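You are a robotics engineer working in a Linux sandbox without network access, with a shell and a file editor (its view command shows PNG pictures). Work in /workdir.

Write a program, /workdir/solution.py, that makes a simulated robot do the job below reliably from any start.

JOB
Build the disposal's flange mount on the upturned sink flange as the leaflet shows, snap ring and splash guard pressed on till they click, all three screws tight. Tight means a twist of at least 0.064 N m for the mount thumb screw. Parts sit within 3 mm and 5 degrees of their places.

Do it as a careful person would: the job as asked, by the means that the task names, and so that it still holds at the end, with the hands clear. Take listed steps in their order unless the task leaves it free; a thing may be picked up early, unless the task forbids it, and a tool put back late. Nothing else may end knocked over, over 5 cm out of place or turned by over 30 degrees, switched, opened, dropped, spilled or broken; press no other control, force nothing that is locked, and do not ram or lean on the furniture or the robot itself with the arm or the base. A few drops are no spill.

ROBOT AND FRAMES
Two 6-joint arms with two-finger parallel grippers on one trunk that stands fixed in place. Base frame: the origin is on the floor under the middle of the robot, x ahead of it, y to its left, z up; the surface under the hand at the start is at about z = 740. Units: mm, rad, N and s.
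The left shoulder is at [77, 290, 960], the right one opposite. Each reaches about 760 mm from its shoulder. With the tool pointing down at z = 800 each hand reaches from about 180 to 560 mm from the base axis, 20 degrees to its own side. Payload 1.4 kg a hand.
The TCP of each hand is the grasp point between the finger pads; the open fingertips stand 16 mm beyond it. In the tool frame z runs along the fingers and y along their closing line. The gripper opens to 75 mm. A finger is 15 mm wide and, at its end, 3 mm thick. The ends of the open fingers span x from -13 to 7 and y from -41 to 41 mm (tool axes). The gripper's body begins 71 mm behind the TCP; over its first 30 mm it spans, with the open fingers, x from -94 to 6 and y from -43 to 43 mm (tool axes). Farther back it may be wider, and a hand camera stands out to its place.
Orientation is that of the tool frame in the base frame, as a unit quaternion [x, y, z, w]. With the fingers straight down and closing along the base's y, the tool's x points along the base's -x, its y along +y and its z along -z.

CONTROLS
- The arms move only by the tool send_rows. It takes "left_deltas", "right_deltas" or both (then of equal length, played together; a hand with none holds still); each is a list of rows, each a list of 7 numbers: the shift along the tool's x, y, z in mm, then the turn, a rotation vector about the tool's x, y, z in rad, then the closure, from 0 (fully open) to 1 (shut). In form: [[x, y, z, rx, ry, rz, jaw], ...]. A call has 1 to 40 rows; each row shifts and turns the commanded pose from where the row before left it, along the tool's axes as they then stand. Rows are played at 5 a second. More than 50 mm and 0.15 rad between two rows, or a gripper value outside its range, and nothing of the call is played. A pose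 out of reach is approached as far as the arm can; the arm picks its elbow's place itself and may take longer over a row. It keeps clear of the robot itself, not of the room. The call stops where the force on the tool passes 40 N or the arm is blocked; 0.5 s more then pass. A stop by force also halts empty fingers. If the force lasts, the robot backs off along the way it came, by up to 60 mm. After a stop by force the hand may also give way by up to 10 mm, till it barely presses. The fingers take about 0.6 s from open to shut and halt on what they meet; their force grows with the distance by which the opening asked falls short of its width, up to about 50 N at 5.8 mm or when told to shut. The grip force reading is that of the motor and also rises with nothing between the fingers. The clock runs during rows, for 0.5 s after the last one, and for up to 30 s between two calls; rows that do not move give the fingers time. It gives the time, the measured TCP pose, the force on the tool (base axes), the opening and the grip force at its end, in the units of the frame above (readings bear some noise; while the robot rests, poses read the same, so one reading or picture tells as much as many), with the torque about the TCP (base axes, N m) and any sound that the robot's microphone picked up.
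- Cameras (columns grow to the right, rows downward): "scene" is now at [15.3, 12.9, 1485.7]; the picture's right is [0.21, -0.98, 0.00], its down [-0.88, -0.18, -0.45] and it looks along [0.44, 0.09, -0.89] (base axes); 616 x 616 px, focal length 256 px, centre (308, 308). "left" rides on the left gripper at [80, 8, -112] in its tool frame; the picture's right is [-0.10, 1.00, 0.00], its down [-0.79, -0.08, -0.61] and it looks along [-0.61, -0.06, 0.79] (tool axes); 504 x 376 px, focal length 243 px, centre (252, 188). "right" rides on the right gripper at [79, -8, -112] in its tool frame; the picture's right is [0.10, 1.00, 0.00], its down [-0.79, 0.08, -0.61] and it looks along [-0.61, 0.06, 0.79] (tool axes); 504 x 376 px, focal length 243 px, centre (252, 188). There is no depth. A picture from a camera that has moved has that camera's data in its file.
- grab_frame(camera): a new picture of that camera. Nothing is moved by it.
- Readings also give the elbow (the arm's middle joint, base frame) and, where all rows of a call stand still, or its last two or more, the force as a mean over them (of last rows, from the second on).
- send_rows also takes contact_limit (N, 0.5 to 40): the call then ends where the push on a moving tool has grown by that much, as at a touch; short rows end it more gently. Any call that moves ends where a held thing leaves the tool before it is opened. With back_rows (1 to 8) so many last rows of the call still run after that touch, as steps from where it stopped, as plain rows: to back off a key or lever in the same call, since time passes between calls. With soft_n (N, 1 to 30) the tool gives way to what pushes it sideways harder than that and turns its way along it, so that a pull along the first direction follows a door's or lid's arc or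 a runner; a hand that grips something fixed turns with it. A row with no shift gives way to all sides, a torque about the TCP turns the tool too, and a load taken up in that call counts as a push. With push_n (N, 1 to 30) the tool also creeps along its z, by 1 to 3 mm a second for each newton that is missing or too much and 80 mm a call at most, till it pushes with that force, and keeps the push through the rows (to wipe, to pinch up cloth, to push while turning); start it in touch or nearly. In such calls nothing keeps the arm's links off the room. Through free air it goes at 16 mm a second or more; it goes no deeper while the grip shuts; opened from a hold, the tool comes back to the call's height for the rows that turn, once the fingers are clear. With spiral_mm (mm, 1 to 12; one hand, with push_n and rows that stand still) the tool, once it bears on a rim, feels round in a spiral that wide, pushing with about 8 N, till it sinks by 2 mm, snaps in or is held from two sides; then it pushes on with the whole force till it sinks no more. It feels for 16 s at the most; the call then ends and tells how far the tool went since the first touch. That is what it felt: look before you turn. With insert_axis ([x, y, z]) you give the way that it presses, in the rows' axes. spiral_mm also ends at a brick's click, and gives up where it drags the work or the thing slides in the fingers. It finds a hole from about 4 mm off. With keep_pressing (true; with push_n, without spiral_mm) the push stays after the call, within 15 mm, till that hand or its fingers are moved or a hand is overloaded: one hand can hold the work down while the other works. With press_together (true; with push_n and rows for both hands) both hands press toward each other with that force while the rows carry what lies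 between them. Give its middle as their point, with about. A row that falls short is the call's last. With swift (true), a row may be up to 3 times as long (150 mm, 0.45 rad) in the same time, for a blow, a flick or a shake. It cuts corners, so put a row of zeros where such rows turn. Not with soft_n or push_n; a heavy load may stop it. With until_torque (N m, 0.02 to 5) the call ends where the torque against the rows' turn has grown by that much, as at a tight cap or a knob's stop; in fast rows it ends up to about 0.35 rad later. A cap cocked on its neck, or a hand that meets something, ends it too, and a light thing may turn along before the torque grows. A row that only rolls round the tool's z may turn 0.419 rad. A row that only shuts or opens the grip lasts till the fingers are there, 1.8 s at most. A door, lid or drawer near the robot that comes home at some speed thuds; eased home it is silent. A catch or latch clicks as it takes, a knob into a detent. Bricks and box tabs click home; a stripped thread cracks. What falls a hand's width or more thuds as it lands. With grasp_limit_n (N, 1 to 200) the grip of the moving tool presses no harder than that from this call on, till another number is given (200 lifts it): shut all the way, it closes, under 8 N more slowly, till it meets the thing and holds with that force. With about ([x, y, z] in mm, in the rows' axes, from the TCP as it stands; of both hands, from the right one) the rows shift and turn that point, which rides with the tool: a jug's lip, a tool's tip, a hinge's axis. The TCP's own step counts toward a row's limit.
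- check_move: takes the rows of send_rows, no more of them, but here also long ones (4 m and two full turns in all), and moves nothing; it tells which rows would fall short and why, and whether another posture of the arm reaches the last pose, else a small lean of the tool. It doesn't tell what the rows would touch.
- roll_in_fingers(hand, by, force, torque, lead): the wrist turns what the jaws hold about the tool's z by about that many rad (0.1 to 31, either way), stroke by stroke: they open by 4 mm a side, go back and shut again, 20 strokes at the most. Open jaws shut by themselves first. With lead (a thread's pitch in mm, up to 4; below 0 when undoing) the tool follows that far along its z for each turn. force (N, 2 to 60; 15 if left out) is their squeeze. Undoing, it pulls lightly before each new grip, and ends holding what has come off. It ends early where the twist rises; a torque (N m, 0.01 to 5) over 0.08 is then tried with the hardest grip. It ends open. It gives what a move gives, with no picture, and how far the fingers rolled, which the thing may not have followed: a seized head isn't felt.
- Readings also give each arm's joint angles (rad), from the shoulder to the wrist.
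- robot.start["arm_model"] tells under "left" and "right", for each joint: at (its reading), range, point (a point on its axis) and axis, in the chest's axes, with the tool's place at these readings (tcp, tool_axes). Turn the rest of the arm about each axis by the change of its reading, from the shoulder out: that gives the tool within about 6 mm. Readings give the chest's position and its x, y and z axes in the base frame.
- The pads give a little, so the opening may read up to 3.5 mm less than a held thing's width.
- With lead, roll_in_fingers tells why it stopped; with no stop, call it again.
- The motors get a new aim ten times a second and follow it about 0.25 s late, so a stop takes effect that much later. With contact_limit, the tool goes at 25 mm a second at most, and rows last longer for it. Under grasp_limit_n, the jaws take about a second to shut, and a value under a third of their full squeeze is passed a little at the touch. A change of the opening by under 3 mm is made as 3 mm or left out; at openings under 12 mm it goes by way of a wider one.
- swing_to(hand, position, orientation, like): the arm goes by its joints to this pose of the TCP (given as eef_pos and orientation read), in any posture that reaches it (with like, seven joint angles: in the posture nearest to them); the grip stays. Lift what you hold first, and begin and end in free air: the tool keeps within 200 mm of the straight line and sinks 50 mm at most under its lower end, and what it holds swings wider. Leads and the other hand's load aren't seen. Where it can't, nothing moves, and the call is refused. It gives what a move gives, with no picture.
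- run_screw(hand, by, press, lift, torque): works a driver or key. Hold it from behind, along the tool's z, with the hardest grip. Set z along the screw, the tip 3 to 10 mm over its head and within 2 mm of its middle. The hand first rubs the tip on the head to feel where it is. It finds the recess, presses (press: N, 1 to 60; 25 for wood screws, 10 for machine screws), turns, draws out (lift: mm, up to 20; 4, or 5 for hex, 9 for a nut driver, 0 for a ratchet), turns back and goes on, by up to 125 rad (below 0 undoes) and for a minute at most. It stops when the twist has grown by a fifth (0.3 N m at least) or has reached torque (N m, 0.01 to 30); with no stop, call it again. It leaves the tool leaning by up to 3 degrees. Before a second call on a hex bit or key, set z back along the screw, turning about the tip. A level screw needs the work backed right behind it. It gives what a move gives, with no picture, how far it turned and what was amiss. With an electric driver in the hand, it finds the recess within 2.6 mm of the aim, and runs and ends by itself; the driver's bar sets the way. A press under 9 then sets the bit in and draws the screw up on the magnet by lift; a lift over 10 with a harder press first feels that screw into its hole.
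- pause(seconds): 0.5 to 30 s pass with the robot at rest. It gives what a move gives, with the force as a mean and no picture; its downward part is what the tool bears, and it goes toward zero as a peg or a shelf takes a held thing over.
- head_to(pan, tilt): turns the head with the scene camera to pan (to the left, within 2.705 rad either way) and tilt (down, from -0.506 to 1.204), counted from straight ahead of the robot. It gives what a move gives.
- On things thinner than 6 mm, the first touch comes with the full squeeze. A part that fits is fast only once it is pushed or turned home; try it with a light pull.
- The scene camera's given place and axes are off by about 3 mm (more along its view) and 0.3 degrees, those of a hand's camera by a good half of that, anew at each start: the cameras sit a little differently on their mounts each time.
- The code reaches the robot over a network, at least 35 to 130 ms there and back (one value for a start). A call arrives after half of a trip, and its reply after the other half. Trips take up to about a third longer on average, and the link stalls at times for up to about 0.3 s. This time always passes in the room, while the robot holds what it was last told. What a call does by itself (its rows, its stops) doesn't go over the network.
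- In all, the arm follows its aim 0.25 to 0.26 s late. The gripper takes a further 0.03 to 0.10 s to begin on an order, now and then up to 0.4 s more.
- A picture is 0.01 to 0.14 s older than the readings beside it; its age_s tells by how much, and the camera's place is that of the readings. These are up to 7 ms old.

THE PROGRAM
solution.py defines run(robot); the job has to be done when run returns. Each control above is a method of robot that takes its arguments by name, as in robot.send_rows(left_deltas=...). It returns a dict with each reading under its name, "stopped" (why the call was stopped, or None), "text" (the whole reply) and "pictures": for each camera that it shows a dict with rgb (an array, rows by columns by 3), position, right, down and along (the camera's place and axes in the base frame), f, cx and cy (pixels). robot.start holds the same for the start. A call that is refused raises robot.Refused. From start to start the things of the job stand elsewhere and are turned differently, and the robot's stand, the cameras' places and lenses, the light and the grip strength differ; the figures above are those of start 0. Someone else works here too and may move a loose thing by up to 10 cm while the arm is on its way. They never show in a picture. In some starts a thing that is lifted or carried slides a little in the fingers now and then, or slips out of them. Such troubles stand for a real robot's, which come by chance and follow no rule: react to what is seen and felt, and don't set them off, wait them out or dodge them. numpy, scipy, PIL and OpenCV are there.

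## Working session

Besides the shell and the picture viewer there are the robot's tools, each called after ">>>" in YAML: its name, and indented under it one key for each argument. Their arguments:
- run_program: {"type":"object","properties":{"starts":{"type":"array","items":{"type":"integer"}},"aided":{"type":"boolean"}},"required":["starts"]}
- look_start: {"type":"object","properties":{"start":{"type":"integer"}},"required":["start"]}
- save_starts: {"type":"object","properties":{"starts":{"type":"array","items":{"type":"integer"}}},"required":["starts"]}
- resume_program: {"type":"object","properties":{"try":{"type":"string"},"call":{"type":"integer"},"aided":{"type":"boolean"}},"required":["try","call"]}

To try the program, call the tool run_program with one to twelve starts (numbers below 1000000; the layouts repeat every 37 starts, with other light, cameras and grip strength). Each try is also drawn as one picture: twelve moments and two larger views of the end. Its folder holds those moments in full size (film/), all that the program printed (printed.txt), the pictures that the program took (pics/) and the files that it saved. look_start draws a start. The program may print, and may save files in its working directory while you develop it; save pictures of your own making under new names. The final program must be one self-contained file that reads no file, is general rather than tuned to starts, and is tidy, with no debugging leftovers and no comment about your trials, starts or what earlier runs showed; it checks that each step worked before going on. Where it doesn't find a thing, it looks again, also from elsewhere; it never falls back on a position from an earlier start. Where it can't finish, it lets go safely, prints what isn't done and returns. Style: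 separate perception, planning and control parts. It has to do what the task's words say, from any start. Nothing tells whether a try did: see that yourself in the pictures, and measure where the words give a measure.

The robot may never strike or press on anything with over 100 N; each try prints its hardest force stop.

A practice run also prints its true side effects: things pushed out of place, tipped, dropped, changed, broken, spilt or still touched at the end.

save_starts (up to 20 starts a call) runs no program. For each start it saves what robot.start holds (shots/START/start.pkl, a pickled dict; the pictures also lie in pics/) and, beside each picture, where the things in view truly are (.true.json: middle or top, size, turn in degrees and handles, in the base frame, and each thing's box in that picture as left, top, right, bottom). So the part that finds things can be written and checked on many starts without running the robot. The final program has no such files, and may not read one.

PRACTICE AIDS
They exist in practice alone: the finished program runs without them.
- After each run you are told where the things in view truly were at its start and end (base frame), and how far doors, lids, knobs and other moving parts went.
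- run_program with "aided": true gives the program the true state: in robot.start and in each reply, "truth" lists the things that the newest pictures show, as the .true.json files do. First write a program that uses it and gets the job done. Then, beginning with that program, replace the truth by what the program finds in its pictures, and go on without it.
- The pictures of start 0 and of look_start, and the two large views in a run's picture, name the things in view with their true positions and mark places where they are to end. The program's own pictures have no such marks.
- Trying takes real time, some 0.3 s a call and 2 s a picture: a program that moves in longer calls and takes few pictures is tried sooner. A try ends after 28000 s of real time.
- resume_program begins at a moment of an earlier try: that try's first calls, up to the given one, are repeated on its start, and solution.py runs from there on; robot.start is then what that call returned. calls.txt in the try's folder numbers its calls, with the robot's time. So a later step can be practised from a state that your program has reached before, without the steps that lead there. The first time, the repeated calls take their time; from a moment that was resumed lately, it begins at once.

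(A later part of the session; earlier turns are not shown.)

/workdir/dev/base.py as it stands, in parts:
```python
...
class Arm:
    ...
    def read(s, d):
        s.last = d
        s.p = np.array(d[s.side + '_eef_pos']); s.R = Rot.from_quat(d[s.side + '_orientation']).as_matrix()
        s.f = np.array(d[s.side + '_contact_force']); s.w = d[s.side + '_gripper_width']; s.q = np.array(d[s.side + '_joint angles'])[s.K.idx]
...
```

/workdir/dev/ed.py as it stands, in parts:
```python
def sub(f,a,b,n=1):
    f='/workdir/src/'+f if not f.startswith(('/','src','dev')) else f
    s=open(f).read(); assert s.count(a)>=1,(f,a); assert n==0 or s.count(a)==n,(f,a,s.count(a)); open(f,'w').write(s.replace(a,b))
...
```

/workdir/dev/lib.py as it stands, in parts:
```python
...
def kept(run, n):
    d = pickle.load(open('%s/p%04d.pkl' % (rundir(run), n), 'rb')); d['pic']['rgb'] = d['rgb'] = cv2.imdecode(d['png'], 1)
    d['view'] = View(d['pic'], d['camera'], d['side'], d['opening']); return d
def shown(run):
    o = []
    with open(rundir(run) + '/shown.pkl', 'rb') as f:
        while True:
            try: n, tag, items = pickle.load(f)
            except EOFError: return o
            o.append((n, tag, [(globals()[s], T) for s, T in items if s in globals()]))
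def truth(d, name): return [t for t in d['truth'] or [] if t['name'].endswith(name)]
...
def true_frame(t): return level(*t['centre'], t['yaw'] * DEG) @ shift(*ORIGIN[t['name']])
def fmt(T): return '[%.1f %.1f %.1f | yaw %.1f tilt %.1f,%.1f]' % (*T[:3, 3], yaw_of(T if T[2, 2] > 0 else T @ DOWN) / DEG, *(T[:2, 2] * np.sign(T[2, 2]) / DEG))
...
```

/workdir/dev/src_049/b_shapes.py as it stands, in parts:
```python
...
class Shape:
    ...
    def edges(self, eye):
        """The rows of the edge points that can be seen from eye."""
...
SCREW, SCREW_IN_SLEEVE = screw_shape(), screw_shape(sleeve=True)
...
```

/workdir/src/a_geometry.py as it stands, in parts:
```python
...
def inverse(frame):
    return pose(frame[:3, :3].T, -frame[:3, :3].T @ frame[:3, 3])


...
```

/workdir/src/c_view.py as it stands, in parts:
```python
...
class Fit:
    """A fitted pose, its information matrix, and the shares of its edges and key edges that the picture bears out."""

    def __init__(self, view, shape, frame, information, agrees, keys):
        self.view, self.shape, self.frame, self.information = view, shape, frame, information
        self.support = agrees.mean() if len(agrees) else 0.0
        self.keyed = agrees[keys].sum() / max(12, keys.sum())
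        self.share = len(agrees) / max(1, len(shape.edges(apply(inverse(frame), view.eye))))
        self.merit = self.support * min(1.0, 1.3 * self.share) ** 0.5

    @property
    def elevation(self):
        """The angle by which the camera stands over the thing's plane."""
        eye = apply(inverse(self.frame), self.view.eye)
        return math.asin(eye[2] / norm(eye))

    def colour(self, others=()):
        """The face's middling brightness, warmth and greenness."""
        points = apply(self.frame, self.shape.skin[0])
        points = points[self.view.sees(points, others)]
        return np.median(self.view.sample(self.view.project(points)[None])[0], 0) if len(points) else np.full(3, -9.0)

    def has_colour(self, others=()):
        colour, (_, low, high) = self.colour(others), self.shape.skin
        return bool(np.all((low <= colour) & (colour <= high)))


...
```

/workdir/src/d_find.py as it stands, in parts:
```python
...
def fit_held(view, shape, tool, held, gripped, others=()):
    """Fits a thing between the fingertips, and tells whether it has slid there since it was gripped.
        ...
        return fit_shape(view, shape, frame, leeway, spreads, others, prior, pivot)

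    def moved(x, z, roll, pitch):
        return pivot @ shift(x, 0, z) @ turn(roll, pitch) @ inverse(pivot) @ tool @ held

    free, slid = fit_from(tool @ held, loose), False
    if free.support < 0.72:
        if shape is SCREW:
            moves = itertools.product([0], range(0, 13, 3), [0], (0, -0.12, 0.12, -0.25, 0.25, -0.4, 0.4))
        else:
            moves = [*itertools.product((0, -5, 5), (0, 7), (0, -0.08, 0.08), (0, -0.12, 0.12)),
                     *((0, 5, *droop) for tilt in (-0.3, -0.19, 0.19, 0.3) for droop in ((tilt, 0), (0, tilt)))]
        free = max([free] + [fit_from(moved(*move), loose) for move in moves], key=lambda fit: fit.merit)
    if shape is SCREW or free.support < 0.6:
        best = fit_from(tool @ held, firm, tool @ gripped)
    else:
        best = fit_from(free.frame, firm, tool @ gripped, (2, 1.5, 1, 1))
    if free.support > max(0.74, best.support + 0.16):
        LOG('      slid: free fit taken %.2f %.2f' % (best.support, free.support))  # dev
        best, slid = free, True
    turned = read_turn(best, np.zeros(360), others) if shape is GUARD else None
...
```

```bash
cd /workdir && export OMP_NUM_THREADS=1 OPENBLAS_NUM_THREADS=1; timeout 280 python3 dev/t15.py > /tmp/a.txt 2>&1; python3 - <<'E'
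exec(open('dev/ed.py').read())
sub('c_view.py', '''        self.support = agrees.mean() if len(agrees) else 0.0
''', '''        self.support, self.evidence = agrees.mean() if len(agrees) else 0.0, (agrees - 0.3).sum()
''')
sub('c_view.py', '''    """A fitted pose, its information matrix, and the shares of its edges and key edges that the picture bears out."""
''', '''    """A fitted pose, its information matrix, and how well the picture bears it out.

    Support is the share of its visible edge points that agree, keyed the same of its key edges, and evidence
    their number beyond chance. Share tells how much of it is in view; merit weighs the support by that.
    """
''')
sub('d_find.py', '''loose) for move in moves], key=lambda fit: fit.merit)''', '''loose) for move in moves], key=lambda fit: fit.evidence)''')
E
timeout 280 python3 dev/t15.py > /tmp/b.txt 2>&1; cat /tmp/a.txt | cut -c1-150; echo; diff /tmp/a.txt /tmp/b.txt | cut -c1-150
```

```text
044_start7 151 backup ring  0.94 [[3.1, 0.1, -2.0], [0.3, 0.5, -0.6]]
044_start7 153 backup ring  0.97 [[2.9, 1.1, -1.8], [1.1, 0.0, -0.1]]
046_start1 129 fiber gasket slid 0.78 [[4.0, 3.3, -1.9], [4.0, 3.4, -1.8]]
046_start1 150 fiber gasket  0.83 [[1.6, 1.5, -0.8], [3.6, 2.9, -1.0]]
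046_start1 174 fiber gasket  0.83 [[2.4, 1.4, -0.8], [4.3, 2.6, -1.0]]
046_start14 364 snap ring  0.39 [[0.6, 6.2, 0.2], [0.5, 0.7, 0.3]]
046_start20 94 fiber gasket slid 0.80 [[2.9, 1.7, -0.7], [3.0, 1.9, -0.7]]
046_start5 134 fiber gasket  0.72 [[4.4, 2.4, -0.9], [2.8, 1.2, -1.0]]
046_start5 154 fiber gasket  0.70 [[2.2, 1.6, -2.1], [0.5, 0.2, -2.0]]
047_start24 276 snap ring slid 0.81 [[0.7, 0.3, -0.1], [0.3, 0.5, -0.5]]
047_start28 362 snap ring  0.39 [[1.0, 7.2, 1.3], [1.4, 0.4, 0.5]]
047_start29 95 fiber gasket slid 0.75 [[8.6, 1.9, 0.7], [5.2, 2.8, -1.1]]
047_start29 109 fiber gasket  0.70 [[5.9, 0.2, -0.3], [2.5, 2.3, -0.4]]
047_start29 121 fiber gasket  0.73 [[5.9, 0.4, -1.1], [2.7, 2.1, -1.2]]
047_start29 124 fiber gasket  0.81 [[1.7, 0.7, -0.0], [5.1, 2.7, -0.4]]
047_start22 457 thumb screw  0.89 [[1.4, 2.2, 8.0], [0.3, 0.1, 0.6]]
047_start22 467 thumb screw  0.89 [[3.1, 0.2, 8.6], [1.3, 0.9, 0.6]]
047_start22 497 thumb screw slid 0.84 [[8.3, 13.8, 6.8], [0.6, 7.1, 0.4]]
047_start22 500 thumb screw  0.73 [[13.0, 15.8, 5.7], [3.0, 3.5, 0.5]]
047_start22 509 thumb screw  0.85 [[15.2, 26.8, 4.1], [3.2, 3.6, 0.6]]
047_start22 517 thumb screw  0.85 [[13.6, 27.2, 4.3], [3.2, 3.1, 0.7]]
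047_start22 523 thumb screw  0.86 [[14.5, 21.7, 5.0], [2.9, 3.0, 0.9]]
047_start22 528 thumb screw  0.84 [[14.6, 29.3, 4.0], [3.3, 2.5, 0.6]]
047_start22 531 thumb screw  0.88 [[13.7, 29.3, 4.9], [3.0, 3.7, 0.8]]
047_start23 551 thumb screw  0.73 [[4.2, 1.0, 0.6], [5.3, 3.8, 1.6]]
047_start27 394 thumb screw  0.54 [[2.8, 0.6, 0.7], [4.3, 3.1, 1.2]]
backup ring          113 xy [0.84 0.71] max [3.1 1.8] tilt [0.4 0.4] max [1.5 0.9] z [0.43 0.36]
fiber gasket         102 xy [0.78 0.73] max [1.8 1.6] tilt [0.4 0.4] max [1.  0.9] z [0.48 0.43]
fiber gasket edge     41 xy [3.19 2.93] max [8.6 5.2] tilt [2.  2.2] max [3.5 3.7] z [0.87 0.91]
mounting ring        128 xy [1.51 1.43] max [10.6 10.6] tilt [0.4 0.4] max [1. 1.] z [0.46 0.37]
snap ring             87 xy [1.34 1.25] max [3.2 2.7] tilt [1.2 0.5] max [7.2 1.1] z [0.58 0.48]
snap ring edge        48 xy [1.49 1.53] max [2.5 2.7] tilt [0.7 0.7] max [2.5 2.4] z [0.51 0.47]
splash guard         113 xy [0.9  0.91] max [2.8 3. ] tilt [0.4 0.4] max [0.9 0.9] z [0.53 0.45]
thumb screw          255 xy [2.9  2.14] max [14.6  6.1] tilt [4.  1.6] max [29.3  7.3] z [1.28 0.55]
time max 2.4592015743255615

18,24c18,23
< 047_start22 497 thumb screw slid 0.84 [[8.3, 13.8, 6.8], [0.6, 7.1, 0.4]]
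< 047_start22 500 thumb screw  0.73 [[13.0, 15.8, 5.7], [3.0, 3.5, 0.5]]
< 047_start22 509 thumb screw  0.85 [[15.2, 26.8, 4.1], [3.2, 3.6, 0.6]]
< 047_start22 517 thumb screw  0.85 [[13.6, 27.2, 4.3], [3.2, 3.1, 0.7]]
< 047_start22 523 thumb screw  0.86 [[14.5, 21.7, 5.0], [2.9, 3.0, 0.9]]
< 047_start22 528 thumb screw  0.84 [[14.6, 29.3, 4.0], [3.3, 2.5, 0.6]]
< 047_start22 531 thumb screw  0.88 [[13.7, 29.3, 4.9], [3.0, 3.7, 0.8]]
---
> 047_start22 500 thumb screw slid 0.75 [[13.0, 15.8, 5.7], [9.5, 20.7, -0.4]]
> 047_start22 509 thumb screw  0.64 [[15.2, 26.8, 4.1], [9.7, 21.0, -1.7]]
> 047_start22 517 thumb screw  0.61 [[13.6, 27.2, 4.3], [8.6, 18.2, -1.8]]
> 047_start22 523 thumb screw  0.78 [[14.5, 21.7, 5.0], [8.6, 18.4, -0.6]]
> 047_start22 528 thumb screw  0.63 [[14.6, 29.3, 4.0], [9.1, 18.8, -1.9]]
> 047_start22 531 thumb screw  0.68 [[13.7, 29.3, 4.9], [8.6, 19.1, -1.1]]
28c27
< fiber gasket         102 xy [0.78 0.73] max [1.8 1.6] tilt [0.4 0.4] max [1.  0.9] z [0.48 0.43]
---
> fiber gasket         102 xy [0.78 0.73] max [1.8 1.6] tilt [0.4 0.4] max [1.  0.9] z [0.48 0.44]
31c30
< snap ring             87 xy [1.34 1.25] max [3.2 2.7] tilt [1.2 0.5] max [7.2 1.1] z [0.58 0.48]
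---
> snap ring             87 xy [1.34 1.28] max [3.2 2.9] tilt [1.2 0.5] max [7.2 1.1] z [0.58 0.48]
34,35c33,34
< thumb screw          255 xy [2.9  2.14] max [14.6  6.1] tilt [4.  1.6] max [29.3  7.3] z [1.28 0.55]
< time max 2.4592015743255615
---
> thumb screw          255 xy [2.9  2.49] max [14.6  9.5] tilt [4.  3.2] max [29.3 20.7] z [1.28 0.62]
> time max 2.504774570465088
```

```bash
cd /workdir && export OMP_NUM_THREADS=1 OPENBLAS_NUM_THREADS=1; python3 - <<'E'
exec(open('dev/ed.py').read())
sub('c_view.py', '''        self.support, self.evidence = agrees.mean() if len(agrees) else 0.0, (agrees - 0.3).sum()
''', '''        self.support = agrees.mean() if len(agrees) else 0.0
''')
sub('c_view.py', '''    Support is the share of its visible edge points that agree, keyed the same of its key edges, and evidence
    their number beyond chance. Share tells how much of it is in view; merit weighs the support by that.
''', '''    Support is the share of its visible edge points that agree, and keyed the same of its key edges.
    Share tells how much of it is in view; merit weighs the support by that.
''')
sub('d_find.py', '''loose) for move in moves], key=lambda fit: fit.evidence)''', '''loose) for move in moves], key=lambda fit: fit.merit)''')
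sub('d_find.py', '''itertools.product([0], range(0, 13, 3), [0], (0, -0.12, 0.12, -0.25, 0.25, -0.4, 0.4))''', '''itertools.product((0, -1.5, 1.5), range(0, 13, 3), [0], (0, -0.1, 0.1, -0.2, 0.2))''')
E
timeout 280 python3 dev/t15.py > /tmp/b.txt 2>&1; diff /tmp/a.txt /tmp/b.txt | cut -c1-150
cat > dev/t18.py <<'E'
exec(open('/workdir/dev/lib.py').read())
run='050_start21'; S=shown(run)
H={n:i[0][1] for n,t,i in S if t=='held'}; B={n:i[0][1] for n,t,i in S if t in('board','track')}
d0=kept(run,526); gripped=held=inverse(d0['tool'])@H[526]
for n in (531,595,603,606):
  d=kept(run,n); fit,slid=fit_held(d['view'],SCREW,d['tool'],held,gripped); held=inverse(d['tool'])@fit.frame; gripped=held if slid else gripped
  print(n,slid,'%.2f'%fit.support,fmt(inverse(B[n])@fit.frame),[fmt(inverse(true_frame(truth(d,'flange')[0]))@true_frame(t)) for t in truth(d,'screw')][:3])
E
python3 dev/t18.py
```

```text
16,24c16,26
< 047_start22 457 thumb screw  0.89 [[1.4, 2.2, 8.0], [0.3, 0.1, 0.6]]
< 047_start22 467 thumb screw  0.89 [[3.1, 0.2, 8.6], [1.3, 0.9, 0.6]]
< 047_start22 497 thumb screw slid 0.84 [[8.3, 13.8, 6.8], [0.6, 7.1, 0.4]]
< 047_start22 500 thumb screw  0.73 [[13.0, 15.8, 5.7], [3.0, 3.5, 0.5]]
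< 047_start22 509 thumb screw  0.85 [[15.2, 26.8, 4.1], [3.2, 3.6, 0.6]]
< 047_start22 517 thumb screw  0.85 [[13.6, 27.2, 4.3], [3.2, 3.1, 0.7]]
< 047_start22 523 thumb screw  0.86 [[14.5, 21.7, 5.0], [2.9, 3.0, 0.9]]
< 047_start22 528 thumb screw  0.84 [[14.6, 29.3, 4.0], [3.3, 2.5, 0.6]]
< 047_start22 531 thumb screw  0.88 [[13.7, 29.3, 4.9], [3.0, 3.7, 0.8]]
---
> 046_start18 762 thumb screw slid 0.75 [[1.9, 1.3, -0.5], [2.6, 1.1, -0.9]]
> 047_start22 457 thumb screw  0.91 [[1.4, 2.2, 8.0], [0.6, 0.0, -1.1]]
> 047_start22 467 thumb screw  0.91 [[3.1, 0.2, 8.6], [0.7, 0.9, -0.9]]
> 047_start22 477 thumb screw  0.76 [[4.8, 4.1, 7.7], [3.3, 5.0, -0.4]]
> 047_start22 487 thumb screw  0.63 [[6.8, 8.9, 8.2], [5.4, 6.8, -1.0]]
> 047_start22 500 thumb screw slid 0.79 [[13.0, 15.8, 5.7], [6.1, 17.3, -3.8]]
> 047_start22 509 thumb screw  0.74 [[15.2, 26.8, 4.1], [5.6, 16.6, -4.3]]
> 047_start22 517 thumb screw slid 0.83 [[13.6, 27.2, 4.3], [1.1, 3.4, -2.1]]
> 047_start22 523 thumb screw  0.91 [[14.5, 21.7, 5.0], [0.4, 1.1, -1.5]]
> 047_start22 528 thumb screw  0.85 [[14.6, 29.3, 4.0], [0.9, 1.1, -1.6]]
> 047_start22 531 thumb screw  0.90 [[13.7, 29.3, 4.9], [0.5, 1.8, -1.5]]
34,35c36,37
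< thumb screw          255 xy [2.9  2.14] max [14.6  6.1] tilt [4.  1.6] max [29.3  7.3] z [1.28 0.55]
< time max 2.4592015743255615
---
> thumb screw          255 xy [2.9  2.16] max [14.6  7.3] tilt [4.  2.1] max [29.3 17.3] z [1.28 0.75]
> time max 2.297898769378662
531 False 0.60 [50.5 -30.0 88.3 | yaw 44.2 tilt 0.1,-0.6] ['[51.7 -29.4 85.5 | yaw -43.0 tilt 0.0,0.0]']
595 False 0.64 [50.0 -28.1 60.9 | yaw 43.7 tilt 0.9,0.1] ['[52.9 -28.7 58.5 | yaw -44.0 tilt 0.0,0.0]']
603 False 0.62 [49.8 -29.1 63.1 | yaw 43.2 tilt -0.4,0.2] ['[51.7 -29.4 61.5 | yaw -44.0 tilt 0.0,0.0]']
606 False 0.64 [49.3 -29.7 57.6 | yaw 43.3 tilt -0.3,0.3] ['[51.4 -30.3 55.5 | yaw -44.0 tilt 0.0,0.0]']
```

```bash
cd /workdir && ./mk.sh && wc -l src/*.py solution.py && cat mk.sh && ls runs | tail -5
```

```text
built
    91 src/a_geometry.py
   239 src/b_shapes.py
   167 src/c_view.py
   205 src/d_find.py
   161 src/e_bench.py
   154 src/g_arm.py
   344 src/h_plan.py
   210 src/k_hand.py
   331 src/m_job.py
   383 src/n_steps.py
  2341 solution.py
  4626 total
#!/bin/sh
# mk.sh [STOP [RESUME]] : development build
cd /workdir; cat src/[a-y]_*.py dev/devtools.py > solution.py
echo "STOP = ${1:-99}; RESUME = '${2}'" >> solution.py
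[ -n "$3" ] && cat "$3" >> solution.py
python3 -m py_compile solution.py && echo built
050_start30
050_start33
050_start35
050_start7
050_start8
```

```bash
cd /workdir && cat src/m_job.py
```

```text
# ======================================================================
# Control: looking round and moving parts
# ======================================================================

class Load:
    """A part in a hand, with its pose in the tool frame when gripped and now.

    Its home is where it can be laid down; it is bound for the neck or a lug, with a yaw.
    """

    def __init__(self, hand, part, pinch, home, lug):
        self.hand, self.part, self.pinch, self.home, self.lug, self.yaw = hand, part, pinch, home, lug, 0.0
        self.gripped, self.held, self.in_sight, self.left_at = None, None, True, None

    @property
    def frame(self):
        return self.hand.tool @ self.held

    @property
    def outline(self):
        return apply(self.held, self.part.shape.rows[::4, :3])

    @property
    def carrying_height(self):
        return TABLE + 112 + self.hand.tool[2, 3] - self.frame[2, 3]

    def tool_for(self, frame):
        return frame @ inverse(self.held)

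    def is_lower(self, by):
        """Takes in that it is lower than it looked, and so farther along the camera's line of sight."""
        ray = self.frame[:3, 3] - self.hand.calibration.camera(self.hand.tool)[:3, 3]
        self.gripped = self.held = inverse(self.hand.tool) @ shift(*ray * by / -ray[2]) @ self.frame


class Worker:
    """The two hands, of which one works at a time, and what they have seen.

    The stray is the last load, from when it leaves the fingers till it has been seen again.
    """

    SIDES = (0, 20), (70, 20), (-70, 20), (35, 30), (-35, 30), (0, 35), (100, 10), (-100, 10), (0, 0)

    def __init__(self, robot):
        self.hands = Hand(robot, "left"), Hand(robot, "right")
        self.bench, self.working = Bench(PARTS), self.hands[1]
        self.stray, self.setbacks = None, 0

    @property
    def load(self):
        return self.hands[0].load or self.hands[1].load

    def load_shapes(self):
        return [(self.load.part.shape, self.load.frame)] if self.load else []

    def nearest_hands(self, frame):
        return sorted(self.hands, key=lambda hand: hand.arm.distance(frame[:3, 3]))

    def make_room_for(self, hand):
        if hand is not self.working:
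            self.working.park()
            self.working = hand
            hand.renew_aim()

    def look_at(self, hand, point, yaw, lean, distance):
        """A view of a point with an empty hand, or None if the arm cannot take the pose."""
        target = hand.arm.within_reach(viewpoint(point, yaw, lean, distance))
        if target is None:
            return None
        self.make_room_for(hand)
        if hand.closure < 1:
            hand.lift_to(TABLE + 135)
            hand.grip(0)
        try:
            hand.travel(target, TABLE + 135)
        except OutOfReach:
            return None
        return hand.look()

    def find_flange(self, hand):
        """Looks for the board where it was last seen, and then all over the table in front of the robot."""
        places = [shift(x, y, TABLE) for y in (0, 150, -150) for x in (420, 540, 320)]
        if self.bench.board is not None:
            places = [self.bench.board] + [pose(self.bench.board, place[:3, 3]) for place in places]
        for place in places:
            point = place[:3, 3]
            view = self.look_at(hand, point, hand.arm.heading(point) / 2, 10 * DEG, 390)
            if view and self.bench.see_board(view, near=None if place is self.bench.board else place):
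                return
        raise Trouble("the sink flange was not found")

    def check_board(self, hand, close=False):
        """A view from where the hand is, in which the board has been found where it was."""
        before, view = self.bench.board, self.see_load() if hand.load else hand.look()
        seen = (self.bench.track_board if close else self.bench.see_board)(view, self.load_shapes())
        if not seen or norm(self.bench.board[:2, 3] - before[:2, 3]) > 20:
            raise Trouble("the sink flange is no longer where it was")
        return view

    def fit_fingers(self, hand):
        """Learns where the hand's camera sits from its picture of the open fingers."""
        for x in (0, 0, 100, 200):
            view = hand.look()
            view.blocked[:] = False
            fit = fit_shape(view, finger_shape(hand.opening), hand.tool, [2, 2, 2, 0.002, 0.002, 0.002],
                            (6, 4, 2.5, 1.5, 1, 1))
            LOG('   fingers %.2f' % fit.support, offset(inverse(hand.tool) @ fit.frame, np.eye(4)))  # dev
            if fit.support > 0.6:
                hand.calibration.mount = inverse(fit.frame) @ view.camera
                return
            hand.travel(pose(DOWN, (300 + x, hand.sign * 330, 920)))

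    def calibrate(self, hand):
        """Learns the arm's errors from views of the board; gives the signs of where its label is."""
        hand.calibration.forget()
        self.find_flange(hand)
        signs = np.zeros(4)
        for yaw, lean in ((0, 30), (55, 0), (-45, 5), (-90, 30), (-115, 5), (-20, 15), (-70, 15)):
            view = self.look_at(hand, apply(self.bench.board, (0, 0, 20)), hand.sign * yaw * DEG, lean * DEG, 300)
            fit = view and self.bench.see_board(view)
            if fit:
                hand.calibration.learn(hand.joints, hand.way, fit)
                self.bench.board = hand.calibration.board
                signs += label_signs(fit)
                LOG('   cal', yaw, lean, 'misfit %.1f' % hand.calibration.misfit, fmt(self.bench.board), label_signs(fit))  # dev
            if hand.calibration.misfit > 80:
                raise Trouble("the sink flange did not keep still")
            if len(hand.calibration.sightings) == 5:
                return signs
        raise Trouble("the sink flange was seen from too few sides")

    def survey(self, hand, parts, yaw=0.0, y=270):
        """Scans one hand's side of the table for loose parts."""
        for x, lean in ((310, 5), (450, 10), (590, 20)):
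            point = np.array([x, hand.sign * y, TABLE])
            view = self.look_at(hand, point, yaw, lean * DEG, 380)
            if view:
                self.bench.scan(view, point, parts)

    def views_round(self, point):
        """Views of a point from side after side, beginning elsewhere after each setback."""
        hand = self.nearest_hands(shift(*point))[0]
        for yaw, lean in np.roll(self.SIDES, -2 * self.setbacks, axis=0) * DEG:
            view = self.look_at(hand, point, hand.arm.heading(point) + yaw, lean, 250)
            if view:
                yield view

    def inspect(self, part, point, find, patience=2):
        """Looks at a loose part till its pose is clear; None if it is not there.

        Find gives the part's fit in a view, near a point, or None.
        """
        point, profile, hits, misses = np.array(point), np.zeros(360), 0, 0
        for view in self.views_round(point):
            fit = find(view, part, point)
            if not fit:
                misses += 1
                if misses >= patience + 2 * bool(hits):
                    break
                continue
            hits, centred = hits + 1, norm(fit.frame[:2, 3] - point[:2]) < 25
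            point[:], found = fit.frame[:3, 3], fit.frame
            profile *= centred
            if part.shape.folds:
                found = read_turn(fit, profile, self.bench.stack(), 0.25 if hits < 5 else 0.15)
            if found is not None and centred:
                return found
        return None

    def revisit(self, part, count):
        """Goes through a part's sightings till one proves true; of the likeliest few, the nearest is first."""
        bench = self.bench
        while bench.sightings[part]:
            likeliest = sorted(bench.sightings[part], key=lambda sighting: -sighting[0])[:count]
            frame = min((place for _, place in likeliest), key=lambda place: place[0, 3])
            found = self.inspect(part, frame[:3, 3], bench.find_near)
            bench.forget(part, frame)
            if found is not None:
                bench.note(part, found, 2.0)
                return found
        return None

    def locate(self, part, count=1):
        """The pose of a loose part, of which there may be several: where it was seen, where it fell, or elsewhere."""
        found = self.revisit(part, count)
        if found is None and self.stray:
            found = self.inspect(part, self.stray.left_at, self.bench.find_fallen, patience=5)
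        for (yaw, y), hand in itertools.product(((0, 270), (0.7, 130), (-0.7, 400)), self.hands):
            if found is None:
                self.survey(hand, [part], yaw * hand.sign, y)
                found = self.revisit(part, count)
        if found is None:
            raise Trouble(f"the {part.name} was not found")
        return found

    def feeder(self, part):
        """The hand on whose side a loose part lies."""
        _, frame = max(self.bench.sightings[part] or [(0, self.locate(part))], key=lambda sighting: sighting[0])
        return self.nearest_hands(frame)[0]

    def pick(self, load, frame, grasp):
        """Pinches a loose part and lifts it."""
        hand, part, pinch = load.hand, load.part, load.pinch

        def seen():
            place = self.bench.refit(hand.look(), part, frame)
            if place is None:
                raise Trouble(f"the {part.name} is no longer where it was")
            return place

        self.make_room_for(hand)
        hand.grip(pinch.opening)
        hand.travel(shift(0, 0, 60) @ frame @ grasp, TABLE + 135)
        frame = seen()
        hand.move(shift(0, 0, 25) @ frame @ grasp)
        frame = seen()
        for _ in range(3):
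            hand.settle(frame @ grasp, 1.0, run_up=22, tries=3)
            frame = seen()
            miss = apply(inverse(frame @ grasp) @ hand.tool, TIP) - TIP
            LOG('   before grip miss', miss)  # dev
            if np.all(np.abs(miss) < [1.6, 2.0, 1.6]):
                break
        load.gripped = load.held = inverse(hand.tool) @ frame
        hand.grip(0)
        LOG('   gripped', hand.opening)  # dev
        if not pinch.holds(hand.opening):
            raise Trouble(f"the {part.name} is not between the fingers")
        hand.load, self.stray = load, None
        hand.rise(25, stride=5)
        hand.rise(25)
        self.see_load()
        self.bench.forget(part, frame)

    def see_load(self):
        """Looks how the load sits in the fingers now; gives the view."""
        load = self.load
        if not load.pinch.holds(load.hand.opening):
            raise Trouble(f"the {load.part.name} slipped out of the fingers")
        view = load.hand.look()
        fit, slid = fit_held(view, load.part.shape, load.hand.tool, load.held, load.gripped, self.bench.stack())
        held = inverse(load.hand.tool) @ fit.frame
        LOG('      held', load.part.name, 'open', load.hand.opening, 'sup %.2f' % fit.support, 'slid', offset(held, load.gripped) * [1, 1, 1, 57, 57, 57], TRUE(load.part.name, True))  # dev
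        SHOW(view, 'held', [(load.part.shape, fit.frame)])  # dev
        load.in_sight = fit.support > 0.3
        if fit.support > 0.45:
            load.held, load.gripped = held, held if slid else load.gripped
        return view

    def goal(self, height, aside=(0, 0)):
        """The pose that the load is bound for, at a height."""
        return self.bench.foot(self.load.lug) @ turn(z=self.load.yaw) @ shift(*aside, height)

    def see_load_over(self):
        """The load's pose relative to its goal, from one view of both."""
        view = self.check_board(self.load.hand, close=True)
        if self.load.lug is not None:
            self.bench.see_lugs(view, self.load_shapes())
        place = inverse(self.goal(0)) @ self.load.frame
        LOG('   over', fmt(place), 'f', self.load.hand.force)  # dev
        return place

    def lower(self):
        """Centres the load over the neck or a lug, starts it on, and lets go of it as low as the fingers can go.

        Each time that it lands on the rim, the aim is put right by where it landed, and later also varied a little.
        """
        load, hand, part = self.load, self.load.hand, self.load.part
        depth, correction = min(9, part.entry - part.lowest), np.zeros(2)
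        play, slant = (3, 3 * DEG) if load.lug is None else (6, 10 * DEG)
        for attempt in range(12):
            aside = correction + (attempt > 2) * np.array([math.cos(2.4 * attempt), math.sin(2.4 * attempt)])
            for _ in range(4):
                hand.settle(load.tool_for(self.goal(part.entry + 3.5, aside)), 0.6, tries=4, point=load.held[:3, 3])
                place = self.see_load_over()
                if norm(place[:2, 3] - aside) < 1.0 and tilt_of(place) < 2 * DEG:
                    break
            hand.move(load.tool_for(self.goal(part.entry - depth, aside)), stride=3)
            place = self.see_load_over()
            sunk = part.entry - place[2, 3]
            if sunk > depth / 2 and norm(place[:2, 3]) < play and tilt_of(place) < slant:
                break
            correction = np.clip(correction - 0.4 * (place[:2, 3] - aside + correction), -2, 2)
            if load.lug is not None and abs(sunk) < depth / 2 and hand.force[2] > 3:
                load.is_lower(0.7 * (0.3 - sunk))
            hand.rise(12, stride=4)
        else:
            raise Trouble(f"the {part.name} would not go on")
        LOG('   attempts', attempt + 1)  # dev
        if part.lowest < part.entry - depth:
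            hand.move(load.tool_for(self.goal(part.lowest)), stride=4)
        self.release()

    def part_with(self):
        """Notes where the load has left the fingers."""
        self.stray, self.load.left_at = self.load, self.load.frame[:3, 3]
        self.stray.hand.load = None

    def release(self):
        hand = self.load.hand
        self.part_with()
        hand.grip(hand.opening + 13)
        hand.rise(20, stride=6)
        hand.rise(40)

    def put_down(self, frame):
        """Lays the load down in a pose."""
        load, hand = self.load, self.load.hand
        nearby = norm(load.frame[:2, 3] - frame[:2, 3]) < 20
        hand.travel(load.tool_for(shift(0, 0, 30) @ frame), load.carrying_height - 40 * nearby)
        self.see_load()
        hand.settle(load.tool_for(shift(0, 0, 20) @ frame), 1.0, tries=3)
        hand.move(load.tool_for(frame), stride=4)
        self.bench.note(load.part, frame, 2.0)
        self.release()

    def put_back(self):
        self.put_down(self.load.home)

    def recover(self):
        """After trouble: frees any hand that holds no part, and lifts both clear."""
        for hand in self.hands:
            if hand.load and (not hand.load.pinch.holds(hand.opening) or "left the tool" in hand.report):
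                self.part_with()
            if hand.tool[2, 3] < TABLE + 130:
                if hand.closure == 1 and hand.opening > 0.6 and not hand.load:
                    hand.grip(hand.opening + 13)
                hand.rise(25, stride=6)
                hand.lift_to(TABLE + 140)
```

```bash
cd /workdir && cat src/n_steps.py
```

```text
# ======================================================================
# The job
# ======================================================================

class Job(Worker):
    """The leaflet's steps. Each can be called again after trouble, and goes on from what is done."""

    def __init__(self, robot):
        super().__init__(robot)
        self.label, self.presses = np.zeros(4), Counter()

    def learn_arm(self, hand):
        if hand.closure < 0.1:
            self.fit_fingers(hand)
        self.label += self.calibrate(hand)
        hand.calibration.agree_with(self.hands[0].calibration)
        self.bench.board = hand.calibration.board
        self.survey(hand, PARTS)
        hand.arm.work_over(self.bench.trays)
        LOG('   span', hand.arm.span)  # dev

    def read_label(self):
        """Turns the board's frame so that it lies as in the leaflet."""
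        LOG('label', self.label)  # dev
        self.bench.board = self.bench.board @ turn(z=self.label.argmax() * math.pi / 2)
        LOG('board', fmt(self.bench.board))  # dev

    def bring_board(self):
        """Pulls the board nearer by its neck, if it lies too far away for the arms."""
        bench = self.bench
        pull = plan_drag([hand.arm for hand in self.hands], bench.board, bench.trays)
        LOG('   pull', pull)  # dev
        if not pull.any() or SPLASH_GUARD in bench.mounted:
            return
        tips = 62 if SNAP in bench.mounted else 59
        holds = ((hand, plan_hold(hand.arm, bench.board, pull, tips, bench.stack()[1:]))
                 for hand in self.nearest_hands(bench.board))
        hand, hold = next((option for option in holds if option[1] is not None), (None, None))
        if hand is None:
            return
        self.make_room_for(hand)
        hand.grip(22)
        hand.travel(shift(0, 0, 35) @ bench.board @ hold)
        self.check_board(hand)
        hand.move(bench.board @ hold, stride=8)
        hand.grip(0)
        LOG('   neck', hand.opening)  # dev
        if not 2 < hand.opening < 8:
            raise Trouble("the flange's neck is not between the fingers")
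        start, way = hand.tool, pull / norm(pull)
        for step in range(1, 40):
            force = min(2.0 * step, 12.0) * (way + 0.3 * UP)
            pulled = hand.bear([shift(*way * 5 * max(0, step - 6)) @ start], [force])
            if not pulled or (hand.tool - start)[:3, 3] @ way > norm(pull) - 4:
                break
        LOG('   pulled', (hand.tool - start)[:3, 3])  # dev
        hand.move(hand.tool)
        bench.board = hand.tool @ inverse(start) @ bench.board
        hand.grip(20)
        hand.rise(45, stride=10)
        self.check_board(hand)

    def fetch(self, part, lug):
        """Picks a part up in such a way that it can be put on; for that it may first be turned where it lies."""
        bench = self.bench
        for may_turn in (True, True, False):
            frame = self.locate(part, 1 if lug is None else 3 - len(bench.screws))
            home = frame if part.lies_ready(frame) or not self.stray else self.stray.home
            goals = [(bench.foot(lug) @ level(0, 0, part.lowest, yaw), cost) for yaw, cost in part.yaws()]
            for hand in self.nearest_hands(frame):
                transfer = Transfer(hand.arm, part, bench.around(frame), bench.stack())
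                cost, pinch, grasp, turned = transfer.plan(frame, goals, home if may_turn else None)
                LOG('   plan', hand.side, cost, grasp is not None and fmt(grasp), 'turned', turned is not None and fmt(turned))  # dev
                if grasp is not None:
                    break
            else:
                bench.forget(part, frame)
                raise Trouble(f"the {part.name} lies where it cannot be taken")
            self.pick(Load(hand, part, pinch, home, lug), frame, grasp)
            if turned is None:
                return
            self.put_down(turned)

    def choose_yaw(self):
        """Chooses how the load is to be turned on the board; a part that is badly held is put back."""
        load, foot = self.load, self.bench.foot(self.load.lug)

        def cost(option):
            tool = load.tool_for(foot @ level(0, 0, load.part.lowest, option[0]))
            return option[1] + load.hand.arm.strain(tool, 14 + load.pinch.widths[1], self.bench.stack(), 0.5) \
                + load.hand.arm.strain(shift(0, 0, 40) @ tool)

        load.yaw, misturned = best = min(load.part.yaws(), key=cost)
        LOG('   goal', best[0] / DEG, cost(best))  # dev
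        if cost(best) == math.inf or load.pinch is load.part.spare or (misturned and self.setbacks < 3):
            self.put_back()
            raise Trouble(f"the {load.part.name} cannot be put on as it is held")

    def carry(self):
        """Brings the load over the neck or its lug, following the board if it has been moved."""
        load, bench = self.load, self.bench
        for back in (0, 60, 120, 0, 0):
            self.choose_yaw()
            before = self.goal(load.part.entry + 30)
            tool = load.tool_for(before)
            if back:
                tool = load.hand.arm.within_reach(tool @ shift(-0.1 * back, 0, -1.5 * back))
                if tool is None:
                    continue
            load.hand.travel(tool, load.carrying_height)
            view = self.see_load()
            if not load.in_sight:
                self.put_back()
                raise Trouble(f"the {load.part.name} has slid too far in the fingers")
            others = self.load_shapes()
            seen = bench.see_board(view, others) and (load.lug is None or bench.see_lugs(view, others))
            if seen and not back and norm(self.goal(0)[:2, 3] - before[:2, 3]) < 15:
                return
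        raise Trouble("the sink flange is not in view")

    def has_landed(self):
        """Whether the stray, if it left the fingers over the board, sits in its place."""
        bench, stray = self.bench, self.stray
        if not stray or norm(stray.left_at[:2] - bench.board[:2, 3]) > 100:
            return False
        views = filter(bench.see_board, self.views_round(apply(bench.board, (0, 0, 50))))
        return bench.confirm(itertools.islice(views, 3), stray.part, stray.lug, stray.yaw)

    def put_on(self, part):
        """Puts a ring over the neck, the guard into it, or a screw into a free lug of the mounting ring."""
        bench = self.bench
        if not self.load:
            if self.has_landed():
                return
            if not self.stray:
                self.bring_board()
            free = [lug for lug in LUG_ANGLES if lug not in bench.screws]
            self.fetch(part, self.offer_lug(self.feeder(part), free) if part is THUMB_SCREW else None)
        load = self.load
        self.carry()
        self.lower()
        if not bench.confirm([self.check_board(load.hand)], part, load.lug, load.yaw):
            raise Trouble(f"the {part.name} does not sit in its place")

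    def press(self, hand, push):
        """Presses down with the fingertips, harder and harder, till something snaps; tells whether it did."""
        def at(height, inward):
            return self.bench.board @ shift(0, 0, height) @ push.tool @ shift(inward * push.approach, 0, 0)

        self.make_room_for(hand)
        hand.grip(push.opening)
        hand.travel(at(40, -1))
        self.check_board(hand)
        for _ in range(3):
            hand.settle(at(19 if push.approach else 6, -1), 0.7)
            self.check_board(hand, close=True)
            if norm((hand.tool - at(0, -1))[:2, 3]) < 1.2:
                break
        if push.approach:
            hand.move(at(7, -1), at(7, 1), stride=3)
        hand.move(at(0, 1), stride=3)
        self.check_board(hand, True)  # dev
        LOG('   tips', apply(inverse(self.bench.board) @ hand.tool, (6.6, 0, 16)))  # dev
        for force in range(6, 35, 2):
            bearing = hand.bear([at(0, 1)], [-force * UP])
            LOG('      press', force, hand.force, 'lead %.0f' % norm((hand.aim - hand.reading)[:3, 3]))  # dev
            snapped = "heard:" in hand.report
            if snapped or not bearing:
                break
        if bearing:
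            hand.bear([at(0, 1)] * 3, [-share * force * UP for share in (0.6, 0.3, 0)])
        hand.move(at(7, -1), at(40, -1), stride=8)
        view = self.check_board(hand)  # dev
        self.bench.see_mounted(view, SNAP if push.approach else SPLASH_GUARD)  # dev
        return snapped

    def snap_on(self, part, plan):
        """Puts a part on and presses it home, each time at another of the spots that the plan gives."""
        bench = self.bench
        self.put_on(part)
        options = [(hand, push) for hand in self.nearest_hands(bench.board)
                   for push in plan(hand.arm, bench.board, yaw_of(bench.mounted[part]))[:3]]
        self.presses[part] += 1
        if not options or not self.press(*options[(self.presses[part] - 1) % len(options)]):
            raise Trouble(f"the {part.name} did not click")
        bench.mounted[part] = shift(0, 0, -2) @ bench.mounted[part]

    def head_of(self, lug):
        """The point on a screw's axis at which the fingertips stand when they grip its head."""
        return apply(self.bench.place_of(THUMB_SCREW, lug), (0, 0, BY_HEAD.tips))

    def see_screw(self, hand, lug, close=True):
        """Notes where a screw stands and how deep it is in its lug."""
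        bench, view = self.bench, self.check_board(hand, close)
        bench.see_lugs(view)
        fit = bench.see_mounted(view, THUMB_SCREW, lug)
        if fit.support > 0.5:
            bench.screws[lug] = np.clip((inverse(bench.board) @ fit.frame)[2, 3], SEATED_SCREW, THUMB_SCREW.seat)

    def stroke(self, hand, lug, angles, ring_yaw):
        """Grips a screw's head and turns it clockwise through these angles, or till it stalls; gives how far.

        The mounting ring turns freely, so the stroke also draws it toward the yaw that it should keep.
        """
        bench, pinch = self.bench, BY_HEAD
        axis = apply(inverse(hand.tool), self.head_of(lug)) * [1, 0, 1]
        hand.grip(0, force=22)
        if not pinch.holds(hand.opening):
            raise Trouble("a thumb screw's head is not between the fingers")
        start, head = hand.tool, apply(hand.tool, axis)
        misturn = np.clip(wrap(bench.ring_yaw - ring_yaw), -6 * DEG, 6 * DEG)
        drift = apply(twist(UP, bench.board[:3, 3], -misturn), head) - head
        drift[2] = -min(angles[-1] / (2 * math.pi), bench.screws[lug] - SEATED_SCREW)
        path = [shift(*drift * angle / angles[-1]) @ twist(UP, head, -angle) @ start for angle in angles]
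        opening = hand.opening  # dev
        hand.follow([hand.joints_for(tool) for tool in path], until_torque=0.1)
        stalled, turned = "torque grew" in hand.report, wrap(yaw_of(start @ inverse(hand.tool)) - 2) + 2
        LOG('   stroke h %.1f' % bench.screws[lug], 'axis', axis, 'open', opening, hand.opening, 'turned %.0f' % (turned / DEG), stalled, 'drift', drift, 'end', apply(hand.tool, axis) - head, 'f', hand.force)  # dev
        before, after = (math.atan2(*apply(inverse(bench.board), point)[1::-1])
                         for point in (self.head_of(lug), apply(hand.tool, axis)))
        bench.ring_yaw += wrap(after - before)
        bench.screws[lug] = max(SEATED_SCREW, bench.screws[lug] - turned / (2 * math.pi))
        hand.grip(pinch.opening)
        return turned, stalled

    def tighten(self, lug):
        """Turns a screw stroke by stroke till it stalls twice running."""
        bench = self.bench
        hand = self.nearest_hands(bench.foot(lug))[0]
        self.offer_lug(hand, [lug])
        lean, yaws = plan_stroke(hand.arm, self.head_of(lug), bench.stack(lug))
        LOG('   strokes', hand.side, lean, len(yaws))  # dev
        if len(yaws) < 6:
            raise Trouble("a thumb screw cannot be reached")

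        def at(yaw):
            return over_head(self.head_of(lug), yaw, lean)

        self.make_room_for(hand)
        hand.grip(BY_HEAD.opening)
        hand.travel(shift(0, 0, 30) @ at(yaws[0]), TABLE + 135)
        self.see_screw(hand, lug, close=False)
        hand.settle(at(yaws[0]), 0.8, run_up=18, tries=3)
        fix, stalls, ring_yaw = np.zeros(3), 0, bench.ring_yaw
        for _ in range(round(700 / len(yaws))):
            self.see_screw(hand, lug)
            miss = apply(inverse(at(yaws[0])) @ hand.tool, TIP) - TIP
            LOG('   before stroke miss', miss, 'fix', fix)  # dev
            if np.any(np.abs(miss) > [2.2, 3.5, 2.2]):
                hand.settle(at(yaws[0]), 1.0, run_up=18, tries=3)
            turned, stalled = self.stroke(hand, lug, yaws[0] - np.array(yaws[1:]), ring_yaw)
            stalls = stalls + 1 if stalled and (not stalls or turned < 0.9) else 0
            if stalls == 2:
                hand.rise(30, stride=10)
                self.see_screw(hand, lug)
                if bench.screws[lug] > SEATED_SCREW + 3.5:
                    raise Trouble("a thumb screw is stuck before its seat")
                bench.screws[lug] = SEATED_SCREW
                return
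            back = [yaw for yaw in yaws[::2] if yaws[0] - yaw < turned - 0.05][::-1] or yaws[:1]
            hand.follow([hand.joints_for(shift(*fix) @ at(yaw)) for yaw in back], swift=True)
            fix -= 0.7 * (hand.tool - at(yaws[0]))[:3, 3] * (len(back) > 5)
        raise Trouble("a thumb screw does not get tight")

    def push_ring(self, hand, grasp, goal):
        """Sets the open jaws round a screw's head and leads it on till the mounting ring has this yaw."""
        bench = self.bench

        def at(yaw):
            return bench.board @ turn(z=yaw) @ grasp

        self.make_room_for(hand)
        hand.grip(CAGE)
        hand.travel(shift(0, 0, 30) @ at(bench.ring_yaw), TABLE + 135)
        bench.see_lugs(self.check_board(hand))
        hand.settle(at(bench.ring_yaw), 1.0, run_up=18, tries=3)
        way, play = np.sign(wrap(goal - bench.ring_yaw)), (CAGE / 2 - 9.7) / LUG_RING
        lead = play + 3 * DEG
        for _ in range(6):
            here = yaw_of(inverse(bench.board) @ hand.tool @ inverse(grasp))
            angle = wrap(goal + way * lead - here)
            hand.move(*(at(here + angle * share) for share in np.linspace(0, 1, 2 + int(abs(angle) / 0.1))[1:]), stride=4)
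            fingers = apply(inverse(bench.board) @ hand.tool, TIP)[:2] @ [1, 1j] / (apply(grasp, TIP)[:2] @ [1, 1j])
            bench.ring_yaw = np.angle(fingers) - way * play
            bench.see_lugs(self.check_board(hand, close=True))
            short = way * wrap(goal - bench.ring_yaw)
            LOG('   pushed: short %.1f lead %.1f fingers %.1f' % (short / DEG, lead / DEG, np.angle(fingers) / DEG), hand.force)  # dev
            if short < 1.2 * DEG:
                break
            lead += min(0.8 * short, 8 * DEG)
        hand.move(at(bench.ring_yaw), stride=4)
        hand.rise(30, stride=10)
        bench.see_lugs(self.check_board(hand))

    def turn_ring(self, angle, tolerance):
        """Turns the mounting ring, which stays free on the neck, by its screws."""
        bench, goal = self.bench, self.bench.ring_yaw + angle
        for _ in range(7):
            angle = wrap(goal - bench.ring_yaw)
            LOG('   ring to go %.1f' % (angle / DEG))  # dev
            if abs(angle) < tolerance:
                return
            plan = plan_push([hand.arm for hand in self.hands], bench.board @ turn(z=bench.ring_yaw), bench.screws, angle)
            if plan is None:
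                break
            arm, grasp, angle = plan
            hand = next(hand for hand in self.hands if hand.arm is arm)
            self.push_ring(hand, grasp, bench.ring_yaw + angle)
        raise Trouble("the mounting ring does not turn")

    def offer_lug(self, hand, lugs):
        """Chooses one of these lugs, and turns it toward the hand if it is too far away."""
        bench = self.bench
        lug, angle = plan_lug(hand.arm, bench.board @ turn(z=bench.ring_yaw), lugs, bool(bench.screws))
        LOG('   lug', lug / DEG, 'turn', angle / DEG)  # dev
        self.turn_ring(angle, 9 * DEG)
        return lug

    def align_lugs(self):
        """Turns the mounting ring to how the leaflet shows it."""
        self.turn_ring(-wrap(self.bench.ring_yaw, 120 * DEG), 2.2 * DEG)

    def steps(self):
        steps = [("look round with the left hand", lambda: self.learn_arm(self.hands[0])),
                 ("look round with the right hand", lambda: self.learn_arm(self.hands[1])),
                 ("find the front of the board", self.read_label)]
        steps += [(f"put on the {part.name}", lambda part=part: self.put_on(part)) for part in PARTS[:3]]
        steps += [("press on the snap ring", lambda: self.snap_on(SNAP, plan_ring_pushes))]
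        for rank in (1, 2, 3):
            steps += [(f"put in screw {rank}", lambda: self.put_on(THUMB_SCREW)),
                      (f"tighten screw {rank}", lambda: self.tighten(list(self.bench.screws)[-1]))]
        return steps + [("set the mounting ring straight", self.align_lugs),
                        ("press on the splash guard", lambda: self.snap_on(SPLASH_GUARD, plan_guard_pushes))]

    def regroup(self):
        """After a setback: frees the hands, and looks for the board again or, every other time, puts the load back."""
        self.recover()
        if self.load and self.setbacks % 2 == 0:
            self.put_back()
        if not self.load and self.bench.board is not None:
            self.find_flange(self.nearest_hands(self.bench.board)[0])

    def attempt(self, step, tries=8):
        self.setbacks, self.stray = 0, None
        while True:
            try:
                if self.setbacks:
                    self.regroup()
                return step()
            except Trouble:
                LOG('TROUBLE', sys.exc_info()[1], traceback.extract_tb(sys.exc_info()[2])[-2].name)  # dev
                self.setbacks += 1
                if self.setbacks == tries:
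                    raise

    def finish(self):
        """Lets go of any load and takes both hands away."""
        for action in (self.recover, lambda: self.load and self.put_back(), *(hand.park for hand in self.hands)):
            try:
                action()
            except Trouble as trouble:
                print("While clearing away:", trouble)


def run(robot):
    robot = Spy(robot)  # dev
    if RESUME: job = RESTORE(robot, RESUME)  # dev
    else:  # dev
        job = Job(robot)  # dev
    # final: job = Job(robot)
    steps = job.steps()
    for index, (name, step) in enumerate(steps):
        if index < getattr(job, 'index', 0) or index >= STOP: continue  # dev
        job.index = index; CHECKPOINT(job, name)  # dev
        try:
            job.attempt(step)
        except Trouble as trouble:
            print(f"Stopped: {trouble}. Not done:", "; ".join(name for name, _ in steps[index:]))
            break
    job.finish()
    LOG('END t=%.0f' % robot.clock)  # dev
```

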